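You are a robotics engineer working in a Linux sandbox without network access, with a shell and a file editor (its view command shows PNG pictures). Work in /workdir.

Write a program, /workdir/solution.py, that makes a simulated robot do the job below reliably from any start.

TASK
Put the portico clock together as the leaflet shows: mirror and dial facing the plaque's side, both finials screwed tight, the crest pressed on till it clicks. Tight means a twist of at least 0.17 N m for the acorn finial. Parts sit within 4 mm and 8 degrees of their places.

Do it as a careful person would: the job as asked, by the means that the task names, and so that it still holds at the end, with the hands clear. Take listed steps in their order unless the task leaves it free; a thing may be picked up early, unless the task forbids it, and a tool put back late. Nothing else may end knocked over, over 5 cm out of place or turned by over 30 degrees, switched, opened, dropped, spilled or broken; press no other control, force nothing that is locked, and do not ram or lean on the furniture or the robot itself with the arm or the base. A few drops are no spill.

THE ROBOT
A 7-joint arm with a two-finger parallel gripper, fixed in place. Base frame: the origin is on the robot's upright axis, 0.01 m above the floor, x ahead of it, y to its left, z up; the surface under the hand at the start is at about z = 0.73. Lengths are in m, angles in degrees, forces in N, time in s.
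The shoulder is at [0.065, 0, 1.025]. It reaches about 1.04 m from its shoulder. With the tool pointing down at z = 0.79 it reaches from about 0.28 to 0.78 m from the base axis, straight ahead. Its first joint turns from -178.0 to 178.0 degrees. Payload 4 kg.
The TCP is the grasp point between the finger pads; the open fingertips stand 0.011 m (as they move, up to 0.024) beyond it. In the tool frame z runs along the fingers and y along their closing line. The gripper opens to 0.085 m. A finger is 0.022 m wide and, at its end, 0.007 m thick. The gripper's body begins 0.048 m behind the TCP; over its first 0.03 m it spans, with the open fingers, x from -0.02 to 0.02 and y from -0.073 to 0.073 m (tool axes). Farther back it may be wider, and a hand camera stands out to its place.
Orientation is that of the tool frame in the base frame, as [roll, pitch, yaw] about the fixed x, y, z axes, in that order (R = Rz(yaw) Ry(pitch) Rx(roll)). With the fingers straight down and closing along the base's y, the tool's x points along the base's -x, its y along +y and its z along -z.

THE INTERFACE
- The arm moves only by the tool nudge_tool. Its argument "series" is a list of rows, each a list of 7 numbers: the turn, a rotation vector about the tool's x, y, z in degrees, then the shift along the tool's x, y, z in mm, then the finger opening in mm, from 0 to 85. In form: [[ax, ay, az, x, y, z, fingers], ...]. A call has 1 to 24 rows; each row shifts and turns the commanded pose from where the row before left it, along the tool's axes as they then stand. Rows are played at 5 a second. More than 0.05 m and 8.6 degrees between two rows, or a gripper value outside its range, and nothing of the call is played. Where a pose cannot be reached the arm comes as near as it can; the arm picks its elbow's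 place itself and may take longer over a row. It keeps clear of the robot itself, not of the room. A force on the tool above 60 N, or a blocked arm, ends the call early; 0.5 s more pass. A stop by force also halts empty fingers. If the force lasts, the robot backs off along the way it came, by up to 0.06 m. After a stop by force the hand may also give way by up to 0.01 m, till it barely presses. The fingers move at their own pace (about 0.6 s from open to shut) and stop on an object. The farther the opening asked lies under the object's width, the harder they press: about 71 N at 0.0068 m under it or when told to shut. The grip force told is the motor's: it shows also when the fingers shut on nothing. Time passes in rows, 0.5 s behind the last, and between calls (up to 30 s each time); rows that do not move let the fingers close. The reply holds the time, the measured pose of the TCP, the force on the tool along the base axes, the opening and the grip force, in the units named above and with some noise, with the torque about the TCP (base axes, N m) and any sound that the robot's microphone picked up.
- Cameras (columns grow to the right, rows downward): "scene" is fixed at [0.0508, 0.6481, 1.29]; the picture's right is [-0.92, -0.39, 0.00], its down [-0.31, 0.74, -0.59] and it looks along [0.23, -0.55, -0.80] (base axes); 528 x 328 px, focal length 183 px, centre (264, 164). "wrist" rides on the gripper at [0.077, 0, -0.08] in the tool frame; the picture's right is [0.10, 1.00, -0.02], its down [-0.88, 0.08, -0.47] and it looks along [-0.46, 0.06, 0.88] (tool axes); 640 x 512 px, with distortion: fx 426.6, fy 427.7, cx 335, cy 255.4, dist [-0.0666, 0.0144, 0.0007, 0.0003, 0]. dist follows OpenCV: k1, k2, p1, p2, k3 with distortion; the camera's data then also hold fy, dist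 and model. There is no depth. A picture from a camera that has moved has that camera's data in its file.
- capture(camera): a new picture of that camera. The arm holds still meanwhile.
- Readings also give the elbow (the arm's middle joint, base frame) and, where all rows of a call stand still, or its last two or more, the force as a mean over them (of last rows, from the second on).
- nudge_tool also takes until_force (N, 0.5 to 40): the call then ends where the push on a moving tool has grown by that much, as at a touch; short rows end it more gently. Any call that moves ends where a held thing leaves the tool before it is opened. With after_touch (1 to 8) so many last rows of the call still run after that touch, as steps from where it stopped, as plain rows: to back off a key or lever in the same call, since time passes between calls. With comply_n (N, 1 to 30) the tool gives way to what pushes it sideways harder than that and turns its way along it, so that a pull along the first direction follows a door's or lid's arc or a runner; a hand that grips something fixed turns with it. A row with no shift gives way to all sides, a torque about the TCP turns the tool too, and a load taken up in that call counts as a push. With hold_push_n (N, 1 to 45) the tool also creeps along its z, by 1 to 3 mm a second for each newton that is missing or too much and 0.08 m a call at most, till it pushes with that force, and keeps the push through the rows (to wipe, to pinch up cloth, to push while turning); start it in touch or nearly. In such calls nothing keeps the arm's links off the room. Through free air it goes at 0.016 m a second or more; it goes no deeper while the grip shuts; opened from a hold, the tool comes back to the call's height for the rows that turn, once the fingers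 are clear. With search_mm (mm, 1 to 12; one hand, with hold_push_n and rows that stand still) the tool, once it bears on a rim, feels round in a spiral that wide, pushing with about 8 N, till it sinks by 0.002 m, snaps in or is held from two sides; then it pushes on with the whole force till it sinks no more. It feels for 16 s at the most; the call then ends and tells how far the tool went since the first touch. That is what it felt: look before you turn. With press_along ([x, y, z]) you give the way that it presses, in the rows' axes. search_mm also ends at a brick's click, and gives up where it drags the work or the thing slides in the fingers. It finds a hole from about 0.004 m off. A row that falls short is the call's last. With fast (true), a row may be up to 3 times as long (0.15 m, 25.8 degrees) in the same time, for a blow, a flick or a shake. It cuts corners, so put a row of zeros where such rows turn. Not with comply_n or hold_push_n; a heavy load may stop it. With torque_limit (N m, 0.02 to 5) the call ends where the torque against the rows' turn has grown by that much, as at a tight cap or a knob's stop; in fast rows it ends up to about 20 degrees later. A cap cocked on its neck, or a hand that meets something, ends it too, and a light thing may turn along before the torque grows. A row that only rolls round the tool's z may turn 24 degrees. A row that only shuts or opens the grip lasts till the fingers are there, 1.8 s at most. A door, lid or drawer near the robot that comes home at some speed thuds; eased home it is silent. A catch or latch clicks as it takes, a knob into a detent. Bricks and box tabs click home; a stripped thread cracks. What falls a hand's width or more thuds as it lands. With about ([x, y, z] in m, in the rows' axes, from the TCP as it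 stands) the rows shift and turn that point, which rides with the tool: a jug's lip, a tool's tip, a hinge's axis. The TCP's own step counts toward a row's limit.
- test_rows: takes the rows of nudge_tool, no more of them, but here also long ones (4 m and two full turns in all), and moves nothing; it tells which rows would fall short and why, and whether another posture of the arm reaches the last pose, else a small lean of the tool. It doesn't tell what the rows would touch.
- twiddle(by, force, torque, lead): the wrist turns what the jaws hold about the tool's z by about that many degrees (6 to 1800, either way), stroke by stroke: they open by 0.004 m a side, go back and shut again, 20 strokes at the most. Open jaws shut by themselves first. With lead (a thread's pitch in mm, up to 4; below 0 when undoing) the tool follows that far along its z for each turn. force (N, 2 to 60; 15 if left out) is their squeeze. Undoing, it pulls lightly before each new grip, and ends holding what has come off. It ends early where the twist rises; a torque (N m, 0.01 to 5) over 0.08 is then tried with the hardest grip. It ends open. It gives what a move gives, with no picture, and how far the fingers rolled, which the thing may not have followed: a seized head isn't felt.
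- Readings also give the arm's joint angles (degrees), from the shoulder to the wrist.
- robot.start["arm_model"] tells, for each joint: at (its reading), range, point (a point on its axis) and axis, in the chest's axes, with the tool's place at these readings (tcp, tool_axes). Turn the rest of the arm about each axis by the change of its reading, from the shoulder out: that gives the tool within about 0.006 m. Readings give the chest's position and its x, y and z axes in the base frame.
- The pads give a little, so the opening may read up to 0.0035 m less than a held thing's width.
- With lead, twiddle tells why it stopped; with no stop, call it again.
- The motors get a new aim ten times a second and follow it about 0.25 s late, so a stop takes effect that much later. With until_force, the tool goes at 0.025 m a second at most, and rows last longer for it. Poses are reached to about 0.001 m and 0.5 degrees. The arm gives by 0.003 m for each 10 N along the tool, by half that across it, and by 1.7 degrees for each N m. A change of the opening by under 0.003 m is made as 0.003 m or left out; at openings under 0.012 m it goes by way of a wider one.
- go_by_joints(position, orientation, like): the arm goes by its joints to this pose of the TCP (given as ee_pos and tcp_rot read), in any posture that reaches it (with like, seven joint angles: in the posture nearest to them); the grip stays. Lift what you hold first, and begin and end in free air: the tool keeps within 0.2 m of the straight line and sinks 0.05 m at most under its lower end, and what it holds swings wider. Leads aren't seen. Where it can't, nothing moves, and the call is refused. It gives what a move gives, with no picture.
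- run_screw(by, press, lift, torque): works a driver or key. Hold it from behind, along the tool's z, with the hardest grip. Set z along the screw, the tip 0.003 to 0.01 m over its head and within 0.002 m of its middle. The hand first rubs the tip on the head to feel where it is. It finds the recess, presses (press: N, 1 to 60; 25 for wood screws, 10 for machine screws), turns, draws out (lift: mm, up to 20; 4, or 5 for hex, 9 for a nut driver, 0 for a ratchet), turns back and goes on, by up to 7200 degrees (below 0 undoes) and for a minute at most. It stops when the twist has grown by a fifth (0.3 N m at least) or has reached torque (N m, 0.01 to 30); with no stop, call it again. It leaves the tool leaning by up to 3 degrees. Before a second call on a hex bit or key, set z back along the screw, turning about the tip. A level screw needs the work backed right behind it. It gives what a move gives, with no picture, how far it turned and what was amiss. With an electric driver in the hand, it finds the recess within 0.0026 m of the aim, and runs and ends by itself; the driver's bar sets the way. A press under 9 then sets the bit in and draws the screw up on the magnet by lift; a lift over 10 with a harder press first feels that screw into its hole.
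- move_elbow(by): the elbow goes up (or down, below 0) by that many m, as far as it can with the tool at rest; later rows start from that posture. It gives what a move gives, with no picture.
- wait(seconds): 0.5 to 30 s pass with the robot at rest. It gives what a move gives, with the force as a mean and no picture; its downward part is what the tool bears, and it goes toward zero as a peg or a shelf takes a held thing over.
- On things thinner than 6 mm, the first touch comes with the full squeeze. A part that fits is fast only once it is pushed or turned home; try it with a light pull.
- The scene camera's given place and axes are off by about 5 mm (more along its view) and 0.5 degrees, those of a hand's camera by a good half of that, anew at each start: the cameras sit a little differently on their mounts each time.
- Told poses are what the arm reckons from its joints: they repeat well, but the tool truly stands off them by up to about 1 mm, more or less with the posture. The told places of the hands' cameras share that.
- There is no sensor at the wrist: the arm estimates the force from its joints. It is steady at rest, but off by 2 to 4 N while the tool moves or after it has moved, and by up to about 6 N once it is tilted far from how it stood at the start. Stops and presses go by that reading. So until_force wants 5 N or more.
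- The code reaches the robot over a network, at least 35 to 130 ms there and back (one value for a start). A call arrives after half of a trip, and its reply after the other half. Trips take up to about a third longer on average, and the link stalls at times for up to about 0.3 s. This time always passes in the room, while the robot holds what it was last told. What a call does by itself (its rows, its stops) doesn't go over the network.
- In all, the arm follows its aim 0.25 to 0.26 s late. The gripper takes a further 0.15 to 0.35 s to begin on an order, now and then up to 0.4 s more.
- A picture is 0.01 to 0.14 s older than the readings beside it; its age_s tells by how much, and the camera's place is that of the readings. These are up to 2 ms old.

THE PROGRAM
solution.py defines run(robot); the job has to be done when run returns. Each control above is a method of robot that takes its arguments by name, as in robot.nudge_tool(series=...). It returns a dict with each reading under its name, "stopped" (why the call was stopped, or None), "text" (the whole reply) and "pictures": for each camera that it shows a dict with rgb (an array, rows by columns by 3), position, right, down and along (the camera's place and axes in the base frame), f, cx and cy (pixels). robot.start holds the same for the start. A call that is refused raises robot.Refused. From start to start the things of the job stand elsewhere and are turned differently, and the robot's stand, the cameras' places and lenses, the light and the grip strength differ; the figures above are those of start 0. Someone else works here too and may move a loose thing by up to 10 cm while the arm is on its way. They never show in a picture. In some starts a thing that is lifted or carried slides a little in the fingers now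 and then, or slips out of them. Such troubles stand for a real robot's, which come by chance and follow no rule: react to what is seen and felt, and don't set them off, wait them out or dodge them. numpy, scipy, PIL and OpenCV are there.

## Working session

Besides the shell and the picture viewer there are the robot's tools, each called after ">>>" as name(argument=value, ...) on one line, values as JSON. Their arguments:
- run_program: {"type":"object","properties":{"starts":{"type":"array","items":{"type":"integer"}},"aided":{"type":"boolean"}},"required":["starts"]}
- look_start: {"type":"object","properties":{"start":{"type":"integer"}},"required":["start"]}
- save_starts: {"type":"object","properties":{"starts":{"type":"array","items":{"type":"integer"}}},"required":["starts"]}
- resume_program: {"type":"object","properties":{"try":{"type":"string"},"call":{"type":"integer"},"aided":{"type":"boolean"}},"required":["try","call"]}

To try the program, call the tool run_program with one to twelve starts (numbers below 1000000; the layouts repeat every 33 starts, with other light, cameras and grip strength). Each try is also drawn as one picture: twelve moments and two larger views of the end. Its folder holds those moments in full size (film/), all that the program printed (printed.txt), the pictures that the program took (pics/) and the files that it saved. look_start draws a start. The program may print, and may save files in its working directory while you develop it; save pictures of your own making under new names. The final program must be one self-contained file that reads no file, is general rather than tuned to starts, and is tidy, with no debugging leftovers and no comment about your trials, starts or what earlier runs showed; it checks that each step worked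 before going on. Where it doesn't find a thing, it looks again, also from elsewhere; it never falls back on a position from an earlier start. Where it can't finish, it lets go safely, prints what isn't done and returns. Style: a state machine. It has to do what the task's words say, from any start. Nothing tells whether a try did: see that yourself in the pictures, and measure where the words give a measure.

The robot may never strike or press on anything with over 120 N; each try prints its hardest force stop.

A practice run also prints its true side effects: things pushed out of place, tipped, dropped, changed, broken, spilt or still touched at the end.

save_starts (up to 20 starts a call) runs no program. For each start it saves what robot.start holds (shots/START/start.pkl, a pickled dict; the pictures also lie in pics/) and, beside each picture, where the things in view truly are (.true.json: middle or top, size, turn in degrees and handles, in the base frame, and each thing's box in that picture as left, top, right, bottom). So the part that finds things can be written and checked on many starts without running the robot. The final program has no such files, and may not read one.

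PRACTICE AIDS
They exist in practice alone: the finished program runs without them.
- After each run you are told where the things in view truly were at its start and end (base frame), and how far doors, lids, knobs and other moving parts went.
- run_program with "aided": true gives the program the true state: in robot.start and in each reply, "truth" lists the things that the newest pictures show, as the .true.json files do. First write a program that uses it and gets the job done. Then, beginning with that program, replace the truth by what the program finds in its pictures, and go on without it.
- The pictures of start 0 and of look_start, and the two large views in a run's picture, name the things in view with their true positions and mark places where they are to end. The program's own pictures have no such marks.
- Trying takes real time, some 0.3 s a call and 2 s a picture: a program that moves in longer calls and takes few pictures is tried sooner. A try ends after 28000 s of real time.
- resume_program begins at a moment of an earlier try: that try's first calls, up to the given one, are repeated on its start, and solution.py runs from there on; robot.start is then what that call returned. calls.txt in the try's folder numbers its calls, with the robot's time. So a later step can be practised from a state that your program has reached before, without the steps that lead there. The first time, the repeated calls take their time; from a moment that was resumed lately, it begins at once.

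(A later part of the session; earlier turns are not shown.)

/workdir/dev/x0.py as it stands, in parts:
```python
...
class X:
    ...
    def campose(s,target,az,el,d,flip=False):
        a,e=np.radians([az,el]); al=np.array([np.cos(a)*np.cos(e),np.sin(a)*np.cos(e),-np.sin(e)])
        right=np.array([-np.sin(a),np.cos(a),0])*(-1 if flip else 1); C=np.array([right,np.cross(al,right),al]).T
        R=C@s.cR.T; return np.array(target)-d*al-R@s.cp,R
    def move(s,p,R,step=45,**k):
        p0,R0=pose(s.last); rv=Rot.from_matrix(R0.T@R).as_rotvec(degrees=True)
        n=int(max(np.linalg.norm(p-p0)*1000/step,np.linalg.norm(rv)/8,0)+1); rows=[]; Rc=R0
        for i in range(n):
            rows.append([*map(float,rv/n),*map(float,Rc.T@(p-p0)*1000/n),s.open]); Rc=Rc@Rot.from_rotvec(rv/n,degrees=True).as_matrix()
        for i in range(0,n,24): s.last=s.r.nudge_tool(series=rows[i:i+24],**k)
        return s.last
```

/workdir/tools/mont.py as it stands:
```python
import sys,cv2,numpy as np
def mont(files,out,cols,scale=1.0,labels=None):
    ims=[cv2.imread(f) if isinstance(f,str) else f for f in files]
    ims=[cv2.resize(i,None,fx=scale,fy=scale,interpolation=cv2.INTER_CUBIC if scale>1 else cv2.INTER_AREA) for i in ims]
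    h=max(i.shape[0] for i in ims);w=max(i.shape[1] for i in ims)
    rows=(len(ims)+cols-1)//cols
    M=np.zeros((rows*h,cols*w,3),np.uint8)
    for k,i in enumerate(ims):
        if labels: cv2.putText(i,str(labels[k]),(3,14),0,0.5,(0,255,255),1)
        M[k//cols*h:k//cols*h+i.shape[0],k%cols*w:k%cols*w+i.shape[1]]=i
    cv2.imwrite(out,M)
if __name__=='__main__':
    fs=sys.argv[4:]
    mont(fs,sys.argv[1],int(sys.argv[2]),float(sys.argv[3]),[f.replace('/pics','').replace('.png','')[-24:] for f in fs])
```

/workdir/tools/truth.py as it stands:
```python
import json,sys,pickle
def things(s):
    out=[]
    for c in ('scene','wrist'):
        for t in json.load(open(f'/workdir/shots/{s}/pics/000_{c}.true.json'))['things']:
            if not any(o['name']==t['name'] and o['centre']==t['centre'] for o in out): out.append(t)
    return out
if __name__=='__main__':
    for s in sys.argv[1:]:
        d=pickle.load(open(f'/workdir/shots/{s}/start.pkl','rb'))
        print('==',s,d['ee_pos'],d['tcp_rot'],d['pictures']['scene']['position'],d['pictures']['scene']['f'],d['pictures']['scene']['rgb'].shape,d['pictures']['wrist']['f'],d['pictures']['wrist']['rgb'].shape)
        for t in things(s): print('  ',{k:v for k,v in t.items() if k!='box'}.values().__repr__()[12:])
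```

View /workdir/runs/004_start4/film.png

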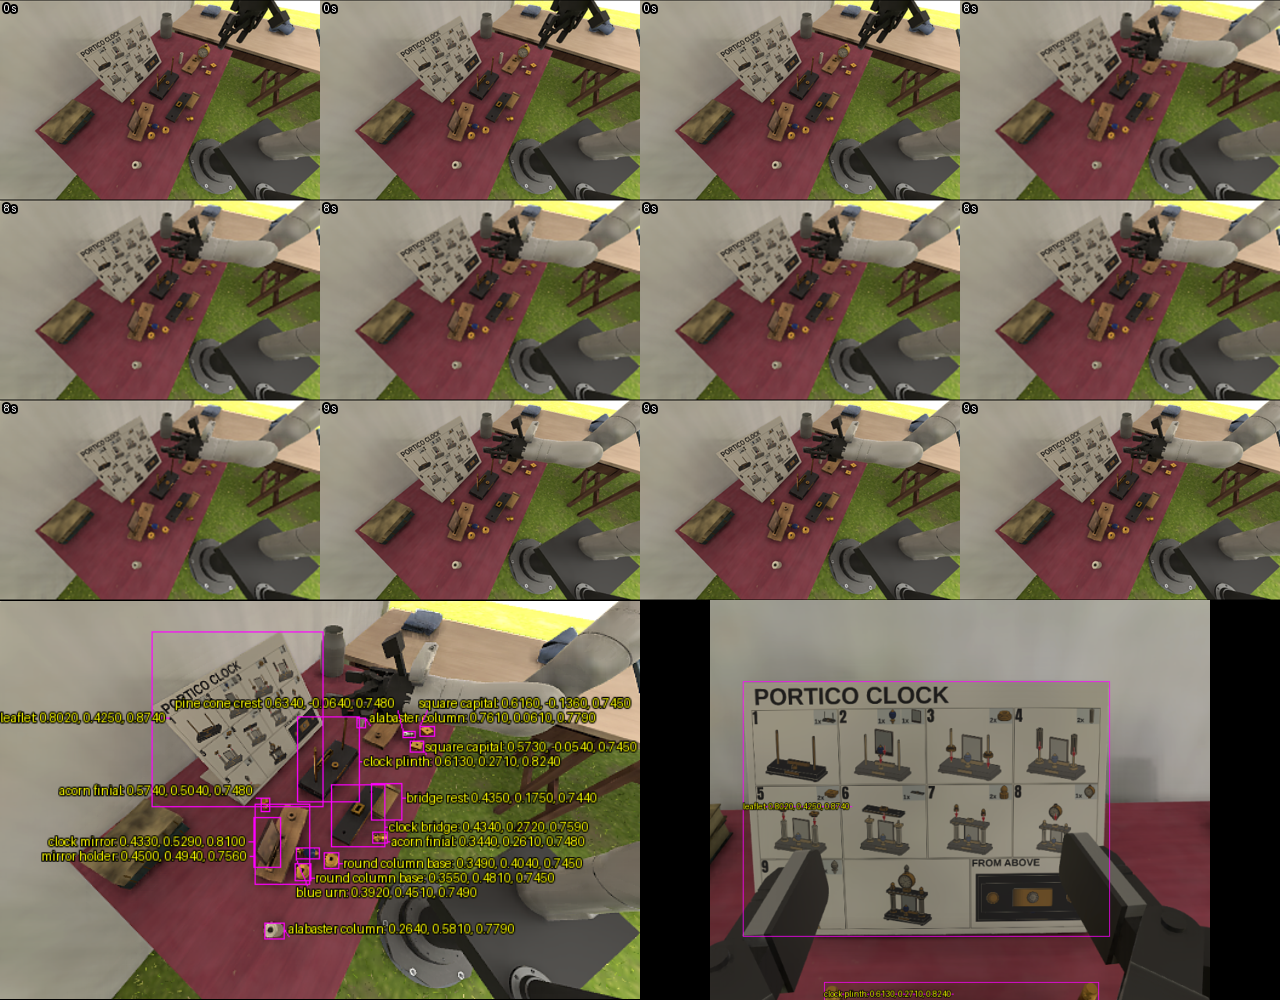

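```bash
cd /workdir; cat dev/x0.py > solution.py; cat >> solution.py <<'E'
def run(robot):
    x=X(robot)
    c=np.array([0.802,0.425,0.874]); u=np.array([np.cos(np.radians(-59)),np.sin(np.radians(-59)),0]); n=np.array([-u[1],u[0],0])
    V=[(c+a*u+[0,0,b]+n*b*0.35,31,30,0.23,True) for a,b in ((-.11,.06),(.11,.06),(.11,-.04),(-.11,-.04))]
    V+=[((0.613,0.271,0.80),31,40,0.30,True),((0.613,0.271,0.77),31,88,0.3,True),((0.716,-0.098,0.80),0,30,0.22,True),((0.634,-0.064,0.748),0,70,0.16,True),((0.573,-0.054,0.745),0,45,0.17,True),
    ((0.573,-0.054,0.845),0,65,0.25,True),((0.434,0.272,0.759),31,60,0.22,True),((0.344,0.261,0.748),31,88,0.16,True),((0.37,0.45,0.75),60,60,0.18,True),((0.433,0.529,0.81),60,50,0.25,True)]
    for tgt,az,el,d,fl in V:
        p,R=x.campose(tgt,az,el,d,fl)
        r=x.move(p,R); print(np.round(p,4),r['ee_pos'],r['stopped'],r['joint angles'])
        r=robot.capture(camera='wrist')
E
```

```text
(no output)
```

>>> resume_program(try="004_start4", call=2)

```text
start 4: the program ran to its end; ended at 38 s after 28 calls; force stops 1, the hardest at 69 N; side effects: none; picture: runs/005_start4/film.png
truly, at the start (base frame, m): clock plinth middle [0.613, 0.271, 0.824], turned -59.0 degrees; round column base middle [0.355, 0.481, 0.745], turned 75.0 degrees; alabaster column middle [0.264, 0.581, 0.779], turned 73.0 degrees; square capital middle [0.573, -0.054, 0.745], turned 37.0 degrees; round column base middle [0.349, 0.404, 0.745], turned -159.0 degrees; alabaster column middle [0.761, 0.061, 0.779], turned -24.0 degrees; square capital middle [0.616, -0.136, 0.745], turned -178.0 degrees; clock bridge middle [0.434, 0.272, 0.759], turned 119.0 degrees; clock mirror middle [0.433, 0.529, 0.81], turned -43.0 degrees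; blue urn middle [0.392, 0.451, 0.749], turned 154.0 degrees; clock drum middle [0.716, -0.098, 0.809], turned -149.0 degrees; acorn finial middle [0.574, 0.504, 0.748], turned 166.0 degrees; acorn finial middle [0.344, 0.261, 0.748], turned 70.0 degrees; pine cone crest middle [0.634, -0.064, 0.748], turned 161.0 degrees; bridge rest middle [0.435, 0.175, 0.744], turned -62.0 degrees; movement holder middle [0.701, -0.011, 0.753], turned -60.0 degrees
truly, at the end (base frame, m): clock plinth middle [0.534, 0.328, 0.824], turned -22.0 degrees; round column base middle [0.355, 0.481, 0.745], turned 75.0 degrees; alabaster column middle [0.264, 0.581, 0.779], turned 73.0 degrees; square capital middle [0.573, -0.054, 0.745], turned 37.0 degrees; round column base middle [0.349, 0.404, 0.745], turned -159.0 degrees; alabaster column middle [0.761, 0.061, 0.779], turned -24.0 degrees; square capital middle [0.616, -0.136, 0.745], turned -178.0 degrees; clock bridge middle [0.428, 0.269, 0.751], turned 139.0 degrees; clock mirror middle [0.463, 0.609, 0.749], turned -46.0 degrees; blue urn middle [0.392, 0.451, 0.749], turned 154.0 degrees; clock drum middle [0.716, -0.098, 0.809], turned -149.0 degrees; acorn finial middle [0.575, 0.506, 0.748], turned 121.0 degrees; acorn finial middle [0.344, 0.261, 0.748], turned 70.0 degrees; pine cone crest middle [0.634, -0.064, 0.748], turned 161.0 degrees; movement holder middle [0.701, -0.011, 0.753], turned -60.0 degrees; bridge rest middle [0.435, 0.171, 0.744], turned -59.0 degrees
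[0.6577 0.4683 0.9684] [0.6564, 0.4688, 0.9684] None [10.6, 64.6, -46.9, 104.6, -2.8, -66.1, 43.3]
[0.771  0.2797 0.9684] [0.772, 0.2787, 0.9693] None [-16.5, 65.7, -47.3, 100.1, 24.7, -46.1, 30.3]
[0.741  0.2617 0.8684] [0.7556, 0.2667, 0.9321] stopped in row 3: the force on the tool passed its limit at 69 N (the readings are from after the stop); the commanded pose is now the measured one [-16.3, 65.5, -44.8, 103.7, 21.5, -47.0, 32.8]
[0.6277 0.4503 0.8684] [0.6294, 0.4515, 0.8681] None [9.9, 80.0, -45.0, 106.6, 10.1, -79.4, 45.0]
[0.4681 0.1856 0.9001] [0.5124, 0.2626, 0.8904] None [-19.0, 87.3, -58.3, 145.1, 13.7, -90.2, 70.0]
[0.5796 0.2526 0.9619] [0.5803, 0.2533, 0.9619] None [-19.3, 42.9, -68.6, 97.4, -124.6, -43.7, 146.3]
[ 0.6023 -0.0966  0.8294] [0.6017, -0.0979, 0.8303] None [-71.0, 98.6, -51.0, 130.7, 39.4, -65.1, 68.9]
[ 0.5863 -0.0626  0.7872] [0.5867, -0.0627, 0.7879] None [-47.6, 58.0, -44.7, 130.0, -14.2, -40.1, 51.2]
[ 0.5061 -0.0526  0.7674] [0.5068, -0.0528, 0.7658] None [-87.5, 126.2, -60.9, 145.1, 13.2, -64.9, 117.4]
[ 0.484  -0.0526  0.9615] [0.5069, -0.0528, 0.7657] None [-87.4, 126.2, -60.9, 145.1, 13.0, -64.9, 117.4]
[0.3614 0.2301 0.8413] [0.5065, -0.051, 0.7656] None [-87.5, 125.8, -60.8, 145.0, 12.9, -64.2, 117.3]
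[0.3148 0.2451 0.8   ] [0.5071, -0.0504, 0.7643] None [-87.4, 126.0, -60.6, 144.8, 13.1, -64.2, 117.3]
[0.3369 0.3955 0.7976] [0.5065, -0.0469, 0.7646] None [-87.1, 125.9, -60.5, 144.9, 13.1, -64.1, 117.3]
[0.3737 0.4292 0.8995] [0.5059, -0.0435, 0.7645] None [-87.0, 125.8, -60.2, 145.0, 13.2, -63.9, 117.3]
```

```bash
cd /workdir; ls runs/005_start4/pics/*.png | tr '\n' ' '; python3 tools/mont.py view/a.png 3 1 $(ls runs/005_start4/pics/*wrist.png | tail -14 | head -9)
```

```text
runs/005_start4/pics/003_wrist.png runs/005_start4/pics/005_wrist.png runs/005_start4/pics/007_wrist.png runs/005_start4/pics/010_wrist.png runs/005_start4/pics/012_wrist.png runs/005_start4/pics/015_wrist.png runs/005_start4/pics/017_wrist.png runs/005_start4/pics/020_wrist.png runs/005_start4/pics/022_wrist.png runs/005_start4/pics/025_wrist.png runs/005_start4/pics/027_wrist.png runs/005_start4/pics/029_wrist.png runs/005_start4/pics/031_wrist.png runs/005_start4/pics/033_wrist.png runs/005_start4/pics/035_wrist.png 
```

View /workdir/view/a.png

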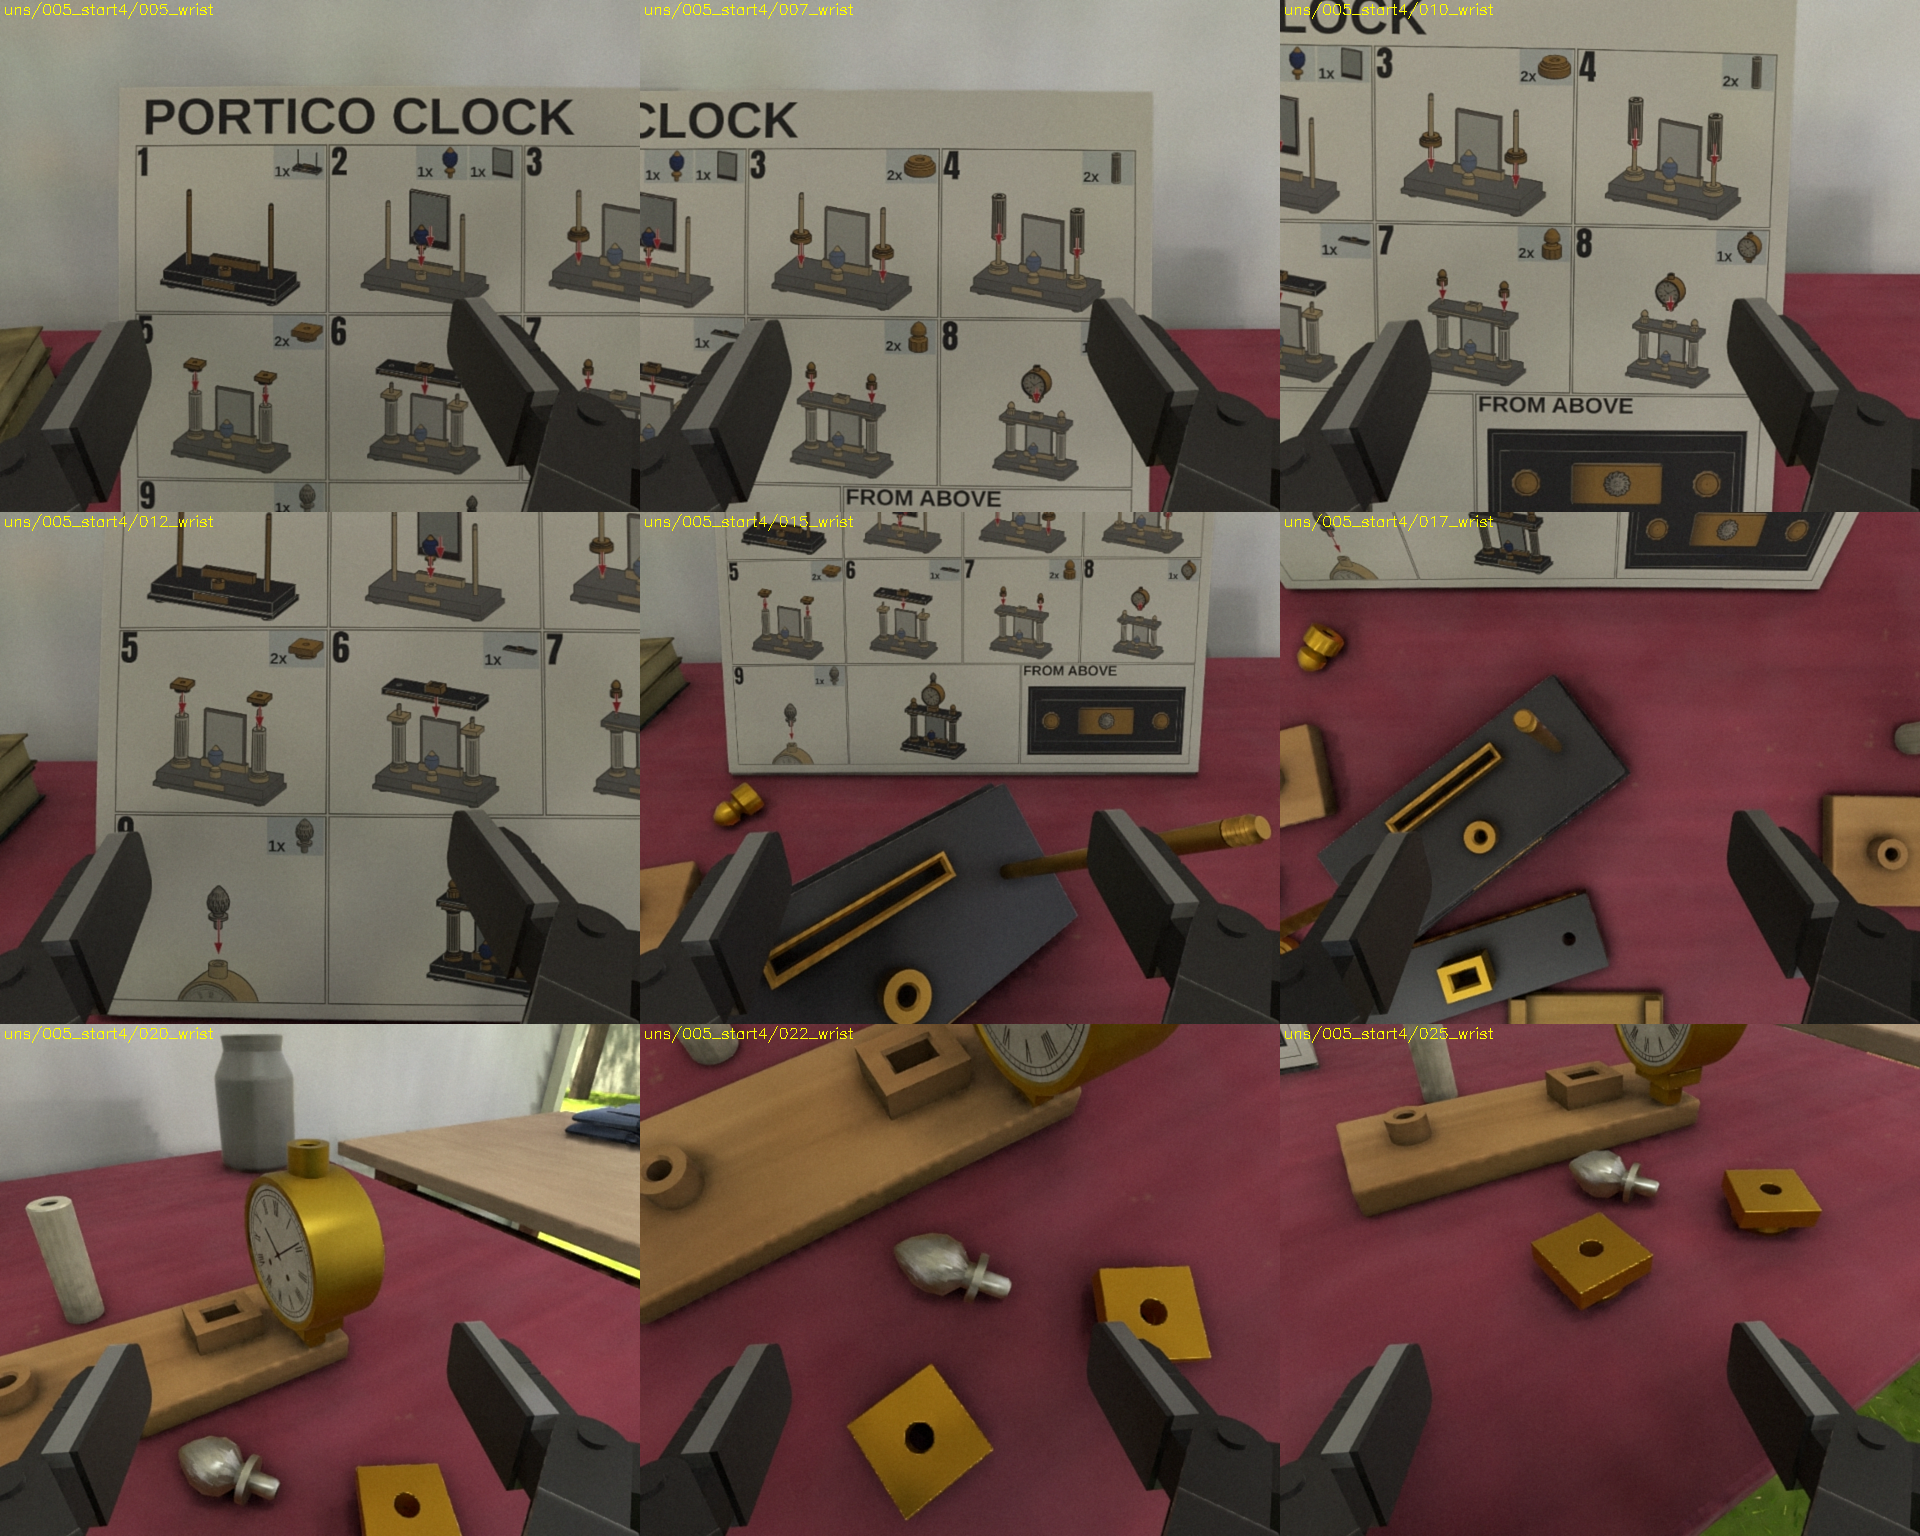

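```bash
cd /workdir; python3 -c "
import cv2,scipy,numpy;print(cv2.__version__,scipy.__version__,numpy.__version__)
import pkgutil;print([m.name for m in pkgutil.iter_modules() if 'site-packages' in str(m.module_finder)])
import pickle,numpy as np
for s in range(0,40,4):
    d=pickle.load(open(f'shots/{s}/start.pkl','rb'));m=d['arm_model'];P=np.array(m['point']);w=d['pictures']['wrist']
    print(s,P[0],np.round([np.linalg.norm(P[3]-P[1]),np.linalg.norm(P[5]-P[3]),np.linalg.norm(m['tcp']-P[5])],4),d['chest position'],d['joint angles'],w['f'],w['cx'],w['cy'],w['dist'][:2])
"; which gcc cc g++
```

```text
4.12.0 1.16.1 2.3.5
['OpenGL', 'PIL', 'absl', 'etils', 'fsspec', 'glfw', 'importlib_resources', 'mujoco', 'numpy', 'scipy', 'typing_extensions', 'zipp']
0 [ 0.06    0.     -0.1284] [0.4207 0.3145 0.3095] [-0.0, 0.0, 1.0249] [89.7, 22.6, -2.1, 87.1, 0.9, 70.3, 88.0] 426.6 335.0 255.4 [-0.0666  0.0144]
4 [ 0.06    0.     -0.1284] [0.4208 0.3144 0.3095] [0.0, -0.0001, 1.0246] [-30.4, 24.5, -66.3, 86.1, 22.4, 84.1, 143.6] 415.0 315.7 251.3 [-0.0421  0.022 ]
8 [ 0.06    0.     -0.1284] [0.4208 0.3144 0.3095] [0.0001, -0.0001, 1.0249] [-10.7, 20.9, -49.2, 80.8, 15.6, 85.3, 142.1] 492.0 313.9 262.8 [-0.1035  0.0169]
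12 [ 0.06    0.     -0.1284] [0.4208 0.3144 0.3095] [-0.0, -0.0, 1.0249] [76.6, 14.2, -4.2, 88.1, 1.1, 77.8, 99.1] 446.5 330.6 264.0 [-0.093   0.0296]
16 [ 0.06    0.     -0.1284] [0.4208 0.3144 0.3095] [-0.0, 0.0, 1.0247] [85.4, 17.6, 3.1, 75.8, -0.9, 86.7, 97.6] 417.0 311.7 255.6 [-0.0324  0.016 ]
20 [ 0.06    0.     -0.1284] [0.4208 0.3144 0.3095] [-0.0001, 0.0001, 1.0247] [94.7, 29.2, -33.2, 80.1, 16.1, 75.4, 51.4] 454.7 316.1 248.8 [-0.0902  0.0256]
24 [ 0.06    0.     -0.1284] [0.4208 0.3144 0.3095] [0.0001, -0.0, 1.0248] [22.4, 29.9, 45.0, 82.8, -21.3, 75.9, -156.1] 463.9 308.4 262.8 [-0.0364  0.0075]
28 [ 0.06    0.     -0.1284] [0.4208 0.3145 0.3095] [-0.0001, -0.0, 1.0248] [92.9, 10.7, -8.4, 92.1, 1.6, 77.4, 78.6] 397.8 323.3 252.0 [-0.1008  0.0284]
32 [ 0.06    0.     -0.1284] [0.4208 0.3144 0.3095] [-0.0001, -0.0001, 1.0247] [-34.7, 25.8, -64.1, 92.7, 23.8, 76.6, 147.3] 423.3 316.7 251.1 [-0.0627  0.0109]
36 [ 0.06    0.     -0.1284] [0.4207 0.3145 0.3095] [0.0001, -0.0, 1.0248] [15.3, 27.6, -24.9, 73.7, 11.3, 80.9, 140.6] 464.1 319.7 240.6 [-0.0817  0.0103]which: no gcc in (/usr/local/sbin:/usr/local/bin:/usr/sbin:/usr/bin:/sbin:/bin)
which: no cc in (/usr/local/sbin:/usr/local/bin:/usr/sbin:/usr/bin:/sbin:/bin)
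which: no g++ in (/usr/local/sbin:/usr/local/bin:/usr/sbin:/usr/bin:/sbin:/bin)
```

```bash
cd /workdir; cat > dev/m00_head.py <<'E'
"""Assemble the portico clock."""
import itertools
import math
from dataclasses import dataclass, field

import cv2
import numpy as np
from scipy import ndimage
from scipy.spatial import ConvexHull, cKDTree
from scipy.spatial.transform import Rotation

MM = 0.001
EX, EY, UP = np.eye(3)


# ------------------------------------------------------------------------------------------------
# Poses (4 x 4 matrices, metres; angles in degrees)
# ------------------------------------------------------------------------------------------------
def norm(v):
    return np.linalg.norm(v, axis=-1)


def unit(v):
    v = np.asarray(v, float)
    return v / np.maximum(norm(v), 1e-12)[..., None]


def rot(axis, angle):
    return Rotation.from_rotvec(unit(axis) * math.radians(angle)).as_matrix()


def rotvec(R):
    return Rotation.from_matrix(R).as_rotvec(degrees=True)


def pose(R=None, p=(0, 0, 0)):
    T = np.eye(4)
    if R is not None:
        T[:3, :3] = R
    T[:3, 3] = p
    return T


def inv(T):
    return pose(T[:3, :3].T, -T[:3, :3].T @ T[:3, 3])


def apply(T, points):
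    return np.asarray(points) @ T[:3, :3].T + T[:3, 3]


def shifted(T, by):
    return pose(T[:3, :3], T[:3, 3] + by)


def small_motion(x):
    """The pose of a shift x[:3] and a rotation vector x[3:6] (radians)."""
    return pose(Rotation.from_rotvec(x[3:6]).as_matrix(), x[:3])


def gap(A, B):
    """Distance and angle between two poses."""
    return norm(A[:3, 3] - B[:3, 3]), norm(rotvec(A[:3, :3].T @ B[:3, :3]))


def blend(A, B, t):
    turn = Rotation.from_rotvec(t * rotvec(A[:3, :3].T @ B[:3, :3]), degrees=True)
    return pose(A[:3, :3] @ turn.as_matrix(), A[:3, 3] + t * (B[:3, 3] - A[:3, 3]))


def heading(angle):
    return np.array([math.cos(math.radians(angle)), math.sin(math.radians(angle)), 0.0])


def bearing(v):
    return math.degrees(math.atan2(v[1], v[0]))


def angle_between(a, b):
    return math.degrees(math.acos(np.clip(unit(a) @ unit(b), -1, 1)))


def wrap(angle):
    return (angle + 180) % 360 - 180


E
cat > dev/m10_kin.py <<'E'
# ------------------------------------------------------------------------------------------------
# Arm
# ------------------------------------------------------------------------------------------------
class Kinematics:
    """The arm as shoulder, elbow and wrist: close enough to choose postures and foresee paths."""

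    AXES = ((2, 1), (1, 1), (2, -1), (1, 1), (2, -1), (1, 1), (2, -1))
    MIN_BEND = 20

    def __init__(self, start):
        model = start["arm_model"]
        points = np.array(model["point"]) + start["chest position"]
        self.shoulder = np.array([points[0, 0], points[0, 1], points[1, 2]])
        self.upper = norm(points[3] - points[1])
        self.fore = norm(points[5] - points[3])
        self.hand = norm(np.add(model["tcp"], start["chest position"]) - points[5])
        self.low, self.high = np.array(model["range"]).T + [[6], [-6]]
        self.low[3] = self.MIN_BEND
        self.flange = np.eye(3)
        twist = self.forward(model["at"])[0][:3, :3].T @ np.array(model["tool_axes"]).T
        self.flange = rot(UP, 90 * round(bearing(twist[:, 0]) / 90))

    @classmethod
    def joint(cls, index, angle):
        axis, sign = cls.AXES[index]
        c, s = math.cos(math.radians(angle)), math.sin(math.radians(sign * angle))
        return np.array([[c, -s, 0], [s, c, 0], [0, 0, 1]] if axis == 2 else
                        [[c, 0, s], [0, 1, 0], [-s, 0, c]])

    def forward(self, q):
        """Tool pose, elbow and wrist at these joint angles."""
        R = self.joint(0, q[0]) @ self.joint(1, q[1])
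        elbow = self.shoulder + self.upper * R[:, 2]
        R = R @ self.joint(2, q[2]) @ self.joint(3, q[3])
        wrist = elbow + self.fore * R[:, 2]
        R = R @ self.joint(4, q[4]) @ self.joint(5, q[5]) @ self.joint(6, q[6])
        return pose(R @ self.flange, wrist + self.hand * R[:, 2]), elbow, wrist

    def postures(self, T):
        """The joint angles, elbow up, that put the tool at T."""
        w = T[:3, 3] - self.hand * T[:3, 2] - self.shoulder
        out, reach = math.hypot(w[0], w[1]), math.hypot(*w)
        cosine = (reach ** 2 - self.upper ** 2 - self.fore ** 2) / (2 * self.upper * self.fore)
        if abs(cosine) > 1 or out < 0.2:
            return []
        bend = math.acos(cosine)
        lean = math.atan2(out, w[2]) - math.asin(self.fore * math.sin(bend) / reach)
        R = (self.joint(0, bearing(w)) @ self.joint(1, math.degrees(lean + bend))).T
        R = R @ T[:3, :3] @ self.flange.T
        found = []
        for side in (1, -1):
            q5, q6 = -bearing(side * R[:, 2]), side * math.degrees(math.acos(min(R[2, 2], 1)))
            q7 = -bearing((self.joint(4, q5) @ self.joint(5, q6)).T @ R[:, 0])
            q = np.array([bearing(w), math.degrees(lean), 0, math.degrees(bend), q5, q6, q7])
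            if (q > self.low).all() and (q < self.high).all():
                found.append(q)
        return sorted(found, key=lambda q: abs(q[4]))


E
cat > build.sh <<'E'
#!/bin/bash
cd /workdir; cat dev/m[0-9]*.py > dev/sol.py
E
chmod +x build.sh; ./build.sh; python3 -c "
import sys;sys.path.insert(0,'dev')
from sol import *
import pickle
np.set_printoptions(precision=3,suppress=True)
for s in (0,4,24):
    d=pickle.load(open(f'shots/{s}/start.pkl','rb'));k=Kinematics(d);T=k.forward(d['joint angles'])[0];print(T,d['ee_pos'],k.postures(T),[gap(k.forward(q)[0],T) for q in k.postures(T)])
"
cat > solution.py <<'E'
import sys,time,pickle;sys.path.insert(0,'/workdir/dev')
from sol import *
np.set_printoptions(precision=2,suppress=True,linewidth=200)
def meas(r): return pose(Rotation.from_euler('xyz',r['tcp_rot'],degrees=True).as_matrix(),r['ee_pos'])
def run(robot):
    k=Kinematics(robot.start); last=robot.start; cmd=meas(last); t0=time.time(); print('t0',t0%1000)
    def rows(path):
        nonlocal cmd,last
        R=[]
        for T in path:
            d,a=gap(cmd,T); n=int(max(d/0.048,a/8.4))+1; A=cmd
            for i in range(1,n+1):
                B=blend(A,T,i/n); D=inv(cmd)@B; R.append([*rotvec(D[:3,:3]).tolist(),*(D[:3,3]*1000).tolist(),85]); cmd=B
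        for i in range(0,len(R),24): last=robot.nudge_tool(series=R[i:i+24])
    def rep(tag):
        M=meas(last); print(tag,'err',(M[:3,3]-cmd[:3,3])*1000,rotvec(M[:3,:3]@cmd[:3,:3].T),'F',last['contact_force'],'q',np.round(last['joint angles']),last['time_s'],round(time.time()-t0,1),last['stopped'] or '')
    V=[]
    def tool(az,r,z,tilt,yaw): return pose(rot(UP,az)@rot(EY,180-tilt)@rot(UP,yaw),k.shoulder*[1,1,0]+heading(az)*r+UP*z)
    rows([pose(cmd[:3,:3],[*cmd[:2,3],1.08])])
    az=[90,68,45,22,0]
    if bearing(cmd[:3,3])<45: az=az[::-1]
    P=[tool(a,0.40,1.08,0,0) for a in az]+[tool(az[-1],0.55,1.08,10,90)]+[tool(a,0.72,1.08,25,160) for a in np.linspace(az[-1],az[0],6)]
    for T in P:
        A=cmd; a0,a1=bearing(A[:3,3]),bearing(T[:3,3]); B=pose(rot(UP,a0-a1))@T
        rows([pose(rot(UP,(a1-a0)*t))@blend(A,B,t) for t in (.5,1)]); rep('survey')
        c=robot.capture(camera='wrist'); V.append((c['pictures']['wrist'],{k:v for k,v in last.items() if k!='pictures'}))
    pickle.dump(V,open('views.pkl','wb'))
    rows([tool(az[0],0.55,1.05,0,90)]); rep('back')
    last=robot.wait(seconds=1); rep('wait')
    last=robot.wait(seconds=1); rep('wait')
    for d in [(0.3,0,0),(0.3,0,0),(-0.3,0,0),(-0.3,0,0),(0,.5,0),(0,-1,0),(0,0,-30),(0,0,30),(30,0,0),(-30,0,0),(0,0,0)]:
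        rows([shifted(cmd,np.array(d)*MM)]); rep(str(d))
    print(last['text'])
E
```

```text
[[-1.     0.001  0.001  0.051]
 [ 0.001  1.     0.     0.458]
 [-0.001  0.    -1.     0.998]
 [ 0.     0.     0.     1.   ]] [0.0493, 0.4572, 0.998] [array([91.141, 22.59 ,  0.   , 87.1  ,  0.043, 70.294, 88.787])] [(np.float64(4.85722573273506e-17), np.float64(1.905755420199107e-14))]
[[-1.     0.002 -0.002  0.462]
 [ 0.002  1.    -0.     0.097]
 [ 0.002 -0.    -1.     1.065]
 [ 0.     0.     0.     1.   ]] [0.4491, 0.0968, 1.0701] [array([ 13.536,  14.427,   0.   ,  86.1  ,  -0.006,  79.576, 166.377])] [(np.float64(0.0), np.float64(7.576629314343592e-15))]
[[-1.    -0.     0.002  0.534]
 [-0.     1.    -0.001 -0.044]
 [-0.002 -0.001 -1.     1.004]
 [ 0.     0.     0.     1.   ]] [0.5423, -0.0422, 0.9993] [] []
```

>>> run_program(starts=[3,5])

```text
start 3: the program ran to its end; ended at 42 s after 39 calls; force stops 0; side effects: none; picture: runs/006_start3/film.png
truly, at the start (base frame, m): clock plinth middle [0.397, 0.434, 0.824], turned 48.0 degrees; round column base middle [0.513, 0.184, 0.755], turned 180.0 degrees; alabaster column middle [-0.017, 0.559, 0.785], turned -92.0 degrees; square capital middle [0.408, 0.141, 0.755], turned 86.0 degrees; round column base middle [0.194, 0.466, 0.755], turned -132.0 degrees; alabaster column middle [0.331, 0.185, 0.785], turned -35.0 degrees; square capital middle [0.104, 0.502, 0.755], turned -94.0 degrees; clock bridge middle [0.189, 0.309, 0.774], turned 131.0 degrees; clock mirror middle [0.228, 0.644, 0.812], turned 146.0 degrees; blue urn middle [0.16, 0.731, 0.774], turned -164.0 degrees; clock drum middle [0.578, 0.048, 0.797], turned 174.0 degrees; acorn finial middle [0.069, 0.65, 0.758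], turned -35.0 degrees; acorn finial middle [0.482, 0.252, 0.758], turned 70.0 degrees; pine cone crest middle [0.579, 0.287, 0.772], turned 36.0 degrees; movement holder middle [0.619, 0.302, 0.762], turned -18.0 degrees; bridge rest middle [0.212, 0.305, 0.754], turned -54.0 degrees
truly, at the end (base frame, m): clock plinth middle [0.397, 0.434, 0.824], turned 48.0 degrees; round column base middle [0.513, 0.184, 0.755], turned 180.0 degrees; alabaster column middle [-0.017, 0.559, 0.785], turned -92.0 degrees; square capital middle [0.408, 0.141, 0.755], turned 86.0 degrees; round column base middle [0.194, 0.466, 0.755], turned -132.0 degrees; alabaster column middle [0.331, 0.185, 0.785], turned -35.0 degrees; square capital middle [0.104, 0.502, 0.755], turned -94.0 degrees; clock bridge middle [0.189, 0.309, 0.774], turned 131.0 degrees; clock mirror middle [0.228, 0.644, 0.812], turned 146.0 degrees; blue urn middle [0.16, 0.731, 0.774], turned -164.0 degrees; clock drum middle [0.578, 0.048, 0.797], turned 174.0 degrees; acorn finial middle [0.069, 0.65, 0.758], turned -35.0 degrees; acorn finial middle [0.482, 0.252, 0.758], turned 70.0 degrees; movement holder middle [0.619, 0.302, 0.762], turned -18.0 degrees
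  42. -22.  45.  18.  69.  12.] 19.7 15.3 
survey err [0.01 0.99 0.7 ] [-0.02 -0.03  0.1 ] F [0.5, -0.1, -0.7] q [ 29.  42. -18.  45.  15.  69.  14.] 22.3 17.2 
survey err [-0.26  0.01 -0.3 ] [ 0.19  0.15 -0.08] F [-0.3, -0.7, -0.9] q [ 12.  42. -14.  45.  12.  69.  15.] 24.3 18.8 
survey err [-0.3  0.2 -1.1] [0.39 0.16 0.  ] F [0.5, 1.5, -1.8] q [ -4.  42. -11.  46.   8.  68.  16.] 26.2 20.3 
back err [ 0.7  0.  -1.4] [-0.2 -0.  -0. ] F [-0.8, 0.5, -0.4] q [-13.  37. -28.  58.  16.  89.  80.] 29.4 22.5 
wait err [ 0.7  0.  -1.1] [-0.2 -0.1  0. ] F [-0.8, 0.5, -0.5] q [-13.  37. -28.  58.  16.  89.  80.] 31.0 23.3 
wait err [ 0.7  0.  -1.1] [-0.2 -0.1  0. ] F [-0.8, 0.4, -0.5] q [-13.  37. -28.  58.  16.  89.  80.] 32.6 24.0 
(0.3, 0, 0) err [ 0.4 -0.1 -1.1] [-0.2 -0.1  0. ] F [-0.8, 0.5, -0.5] q [-13.  37. -28.  58.  16.  89.  80.] 33.4 24.4 
(0.3, 0, 0) err [ 0.1 -0.1 -1.1] [-0.2 -0.1  0. ] F [-0.7, 0.5, -0.5] q [-13.  37. -28.  58.  16.  89.  80.] 34.1 24.8 
(-0.3, 0, 0) err [ 0.4  0.  -1.1] [-0.2 -0.1  0. ] F [-0.8, 0.5, -0.5] q [-13.  37. -28.  58.  16.  89.  80.] 34.9 25.2 
(-0.3, 0, 0) err [ 0.7 -0.1 -1.1] [-0.2 -0.1  0. ] F [-0.8, 0.5, -0.5] q [-13.  37. -28.  58.  16.  89.  80.] 35.7 25.7 
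(0, 0.5, 0) err [ 0.7 -0.6 -1.1] [-0.2 -0.1  0. ] F [-0.7, 0.5, -0.4] q [-13.  37. -28.  58.  16.  89.  80.] 36.5 26.1 
(0, -1, 0) err [ 0.1 -0.2 -1.3] [-0.2 -0.1  0. ] F [-1.2, -0.4, -0.7] q [-13.  37. -28.  58.  16.  89.  80.] 37.2 26.5 
(0, 0, -30) err [ 0.4 -0.4 -1.1] [-0.2 -0.  -0. ] F [-0.5, -0.5, 0.5] q [-14.  37. -27.  62.  16.  84.  79.] 38.1 27.0 
(0, 0, 30) err [ 0.5 -0.2 -0.7] [-0.1 -0.1  0. ] F [0.3, 1.2, 1.2] q [-13.  37. -27.  58.  16.  89.  80.] 38.9 27.4 
(30, 0, 0) err [0.3 0.1 0.3] [-0.2 -0.1  0. ] F [-0.5, 2.5, 0.7] q [-10.  42. -26.  48.  17.  93.  81.] 40.4 28.2 
(-30, 0, 0) err [-0.4 -1.  -0.4] [-0.2 -0.1  0. ] F [0.2, -0.3, 1.9] q [-13.  36. -27.  58.  16.  89.  80.] 41.4 28.9 
(0, 0, 0) err [-0.1 -0.5  0.1] [-0.2 -0.1  0. ] F [-0.2, 1.1, 0.8] q [-13.  37. -27.  58.  16.  89.  80.] 42.2 29.3 
time_s: 42.2
ee_pos: [0.6099, -0.0011, 1.0501]
tcp_rot: [179.9, 0.2, 90.0]
contact_force: [-0.2, 1.1, 0.8]
mean force: [-0.11, 0.96, 0.9]
moment: [-0.08, 0.01, 0.03]
grip_width: 0.085
grasp_force: 0.0
joint angles: [-12.8, 36.6, -27.3, 57.7, 16.1, 88.8, 80.0]
elbow: [0.3009, -0.061, 1.3642]
joints allow a turn about the tool's z of: [280.0, -110.0]
chest position: [0.0, -0.0001, 1.0248]
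chest axes: [[1.0, 0.0, 0.0], [0.0, 1.0, 0.0], [0.0, 0.0, 1.0]]

start 5: the program ran to its end; ended at 38 s after 39 calls; force stops 0; side effects: none; picture: runs/006_start5/film.png
truly, at the start (base frame, m): clock plinth middle [0.415, 0.511, 0.831], turned -131.0 degrees; round column base middle [0.269, 0.497, 0.757], turned 12.0 degrees; alabaster column middle [0.223, 0.538, 0.788], turned 49.0 degrees; square capital middle [0.147, 0.577, 0.757], turned 151.0 degrees; round column base middle [0.841, 0.381, 0.757], turned 160.0 degrees; alabaster column middle [0.596, 0.161, 0.788], turned -115.0 degrees; square capital middle [0.528, 0.323, 0.757], turned 110.0 degrees; clock bridge middle [0.377, 0.291, 0.776], turned 167.0 degrees; clock mirror middle [0.276, 0.705, 0.818], turned 93.0 degrees; blue urn middle [0.114, 0.618, 0.777], turned 25.0 degrees; clock drum middle [0.636, 0.073, 0.802], turned 67.0 degrees; acorn finial middle [0.564, 0.448, 0.759], turned 5.0 degrees; acorn finial middle [0.615, 0.481, 0.759], turned 171.0 degrees; pine cone crest middle [0.631, 0.177, 0.759], turned 19.0 degrees; bridge rest middle [0.394, 0.27, 0.756], turned -44.0 degrees; movement holder middle [0.701, 0.248, 0.764], turned -63.0 degrees
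truly, at the end (base frame, m): clock plinth middle [0.415, 0.511, 0.831], turned -131.0 degrees; round column base middle [0.269, 0.497, 0.757], turned 12.0 degrees; alabaster column middle [0.223, 0.538, 0.788], turned 49.0 degrees; square capital middle [0.147, 0.577, 0.757], turned 151.0 degrees; round column base middle [0.841, 0.381, 0.757], turned 160.0 degrees; alabaster column middle [0.596, 0.161, 0.788], turned -115.0 degrees; square capital middle [0.528, 0.323, 0.757], turned 110.0 degrees; clock bridge middle [0.377, 0.291, 0.776], turned 167.0 degrees; clock mirror middle [0.276, 0.705, 0.818], turned 93.0 degrees; blue urn middle [0.114, 0.618, 0.777], turned 25.0 degrees; clock drum middle [0.636, 0.073, 0.802], turned 67.0 degrees; acorn finial middle [0.564, 0.448, 0.759], turned 5.0 degrees; acorn finial middle [0.615, 0.481, 0.759], turned 171.0 degrees; pine cone crest middle [0.631, 0.177, 0.759], turned 19.0 degrees; movement holder middle [0.701, 0.248, 0.764], turned -63.0 degrees
  18.  69.  12.] 17.4 14.0 
survey err [-0.09 -0.21  0.3 ] [0.21 0.15 0.22] F [-1.6, 1.4, -0.9] q [ 28.  42. -19.  45.  15.  69.  14.] 19.2 15.6 
survey err [-0.26  1.11 -0.2 ] [ 0.04  0.04 -0.06] F [-2.2, -0.3, -0.2] q [ 12.  42. -15.  46.  12.  69.  14.] 21.7 17.4 
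survey err [-0.4 -0.3  0.3] [ 0.18 -0.04 -0.02] F [-2.2, 0.7, -0.4] q [ -4.  41. -11.  46.   9.  68.  16.] 23.7 18.9 
back err [ 0.5 -0.5 -0.7] [-0.1 -0.1 -0.2] F [0.0, 0.5, -0.7] q [-13.  37. -28.  58.  17.  89.  79.] 26.9 21.0 
wait err [ 0.5 -0.3 -0.6] [-0.1 -0.2 -0.2] F [-0.2, 0.6, -0.6] q [-13.  37. -28.  58.  17.  89.  79.] 28.4 21.7 
wait err [ 0.5 -0.3 -0.6] [-0.1 -0.2 -0.2] F [-0.1, 0.6, -0.7] q [-13.  37. -28.  58.  17.  89.  79.] 29.9 22.5 
(0.3, 0, 0) err [ 0.2 -0.3 -0.6] [-0.1 -0.2 -0.2] F [-0.1, 0.6, -0.7] q [-13.  37. -28.  58.  17.  89.  79.] 30.7 23.0 
(0.3, 0, 0) err [ 0.7 -0.7 -0.5] [-0.1 -0.1 -0.2] F [-1.1, 1.0, -0.8] q [-13.  37. -28.  58.  17.  89.  79.] 31.4 23.4 
(-0.3, 0, 0) err [ 1.  -0.7 -0.5] [-0.1 -0.2 -0.2] F [-1.1, 0.9, -0.8] q [-13.  37. -28.  58.  17.  89.  79.] 32.2 23.8 
(-0.3, 0, 0) err [ 0.2 -0.4 -0.6] [-0.1 -0.2 -0.2] F [-0.9, 0.4, -1.1] q [-13.  37. -28.  58.  17.  89.  79.] 32.9 24.1 
(0, 0.5, 0) err [ 0.2 -0.9 -0.7] [-0.1 -0.2 -0.2] F [-1.0, 0.4, -1.1] q [-13.  37. -28.  58.  17.  89.  79.] 33.7 24.5 
(0, -1, 0) err [ 0.2  0.1 -0.7] [-0.1 -0.2 -0.2] F [-0.9, 0.2, -1.0] q [-13.  37. -28.  58.  17.  89.  79.] 34.4 24.9 
(0, 0, -30) err [0.1 0.  0. ] [-0.1 -0.2 -0.2] F [-1.9, -0.6, -0.7] q [-14.  37. -28.  63.  17.  84.  79.] 35.2 25.2 
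(0, 0, 30) err [ 0.4  0.2 -0.5] [-0.  -0.2 -0.2] F [-0.9, -0.5, -1.5] q [-13.  37. -28.  58.  16.  89.  80.] 35.9 25.7 
(30, 0, 0) err [-0.1  0.2 -0.7] [-0.   0.  -0.2] F [-2.9, -0.5, 0.1] q [-11.  42. -27.  49.  18.  93.  80.] 36.7 26.1 
(-30, 0, 0) err [ 0.2 -1.   0.2] [-0.  -0.1 -0.2] F [-1.0, -0.5, -0.2] q [-13.  37. -28.  58.  16.  89.  80.] 37.5 26.5 
(0, 0, 0) err [ 0.2 -0.5 -0.4] [-0.   0.  -0.1] F [-1.2, -0.2, 0.0] q [-13.  37. -28.  58.  16.  89.  80.] 38.3 26.9 
time_s: 38.3
ee_pos: [0.6102, -0.0008, 1.0496]
tcp_rot: [-180.0, 0.0, 89.9]
contact_force: [-1.2, -0.2, 0.0]
mean force: [-1.21, -0.25, -0.13]
moment: [0.02, -0.11, 0.21]
grip_width: 0.0853
grasp_force: 0.0
joint angles: [-13.1, 36.9, -27.9, 57.6, 16.3, 89.0, 79.7]
elbow: [0.3018, -0.063, 1.3631]
joints allow a turn about the tool's z of: [280.0, -110.0]
chest position: [0.0, 0.0002, 1.0246]
chest axes: [[1.0, 0.0, 0.0], [0.0, 1.0, 0.0], [0.0, 0.0, 1.0]]
```

```bash
cd /workdir; head -9 runs/006_start3/printed.txt; head -1 runs/006_start5/printed.txt; python3 tools/mont.py view/a.png 4 0.75 $(ls runs/006_start5/pics/*wrist.png | tail -12)
```

```text
t0 441.7854335308075
survey err [ 0.3 -0.5  0.3] [0.3 0.  0. ] F [-0.3, 0.3, 2.4] q [-44.  23. -65.  85.  21.  85. 159.] 2.6 1.5 
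survey err [-0.47  1.06  0.3 ] [-0.35  0.07 -0.2 ] F [-0.6, 0.4, 1.2] q [-23.  25. -69.  85.  24.  86. 156.] 4.1 2.9 
survey err [ 0.86 -0.84  0.4 ] [0.14 0.14 0.  ] F [0.9, -0.3, 0.7] q [ -2.  27. -73.  85.  25.  87. 155.] 6.3 4.5 
survey err [ 0.06 -0.07  0.3 ] [-0.3 -0.2  0.1] F [0.2, -1.0, 1.1] q [ 21.  28. -75.  85.  27.  88. 153.] 7.8 5.9 
survey err [-0.1 -0.4  0.4] [-0.1 -0.2  0.1] F [-0.6, 0.6, 1.1] q [ 42.  29. -77.  85.  29.  89. 151.] 9.2 7.3 
survey err [0.9 0.  0.2] [-0.  0. -0.] F [0.4, -0.4, 0.8] q [ 65.  32. -47.  67.  26.  80.  73.] 12.3 9.6 
survey err [ 0.5 -0.2  0.4] [-0.01 -0.24 -0.07] F [0.1, -0.5, -1.8] q [ 80.  43. -28.  45.  23.  70.  10.] 15.1 11.7 
survey err [-0.79  0.84 -0.2 ] [-0.01  0.24 -0.08] F [-1.0, -0.7, -1.7] q [ 63.  43. -24.  45.  20.  70.  11.] 17.7 13.6 
t0 442.36717224121094
```

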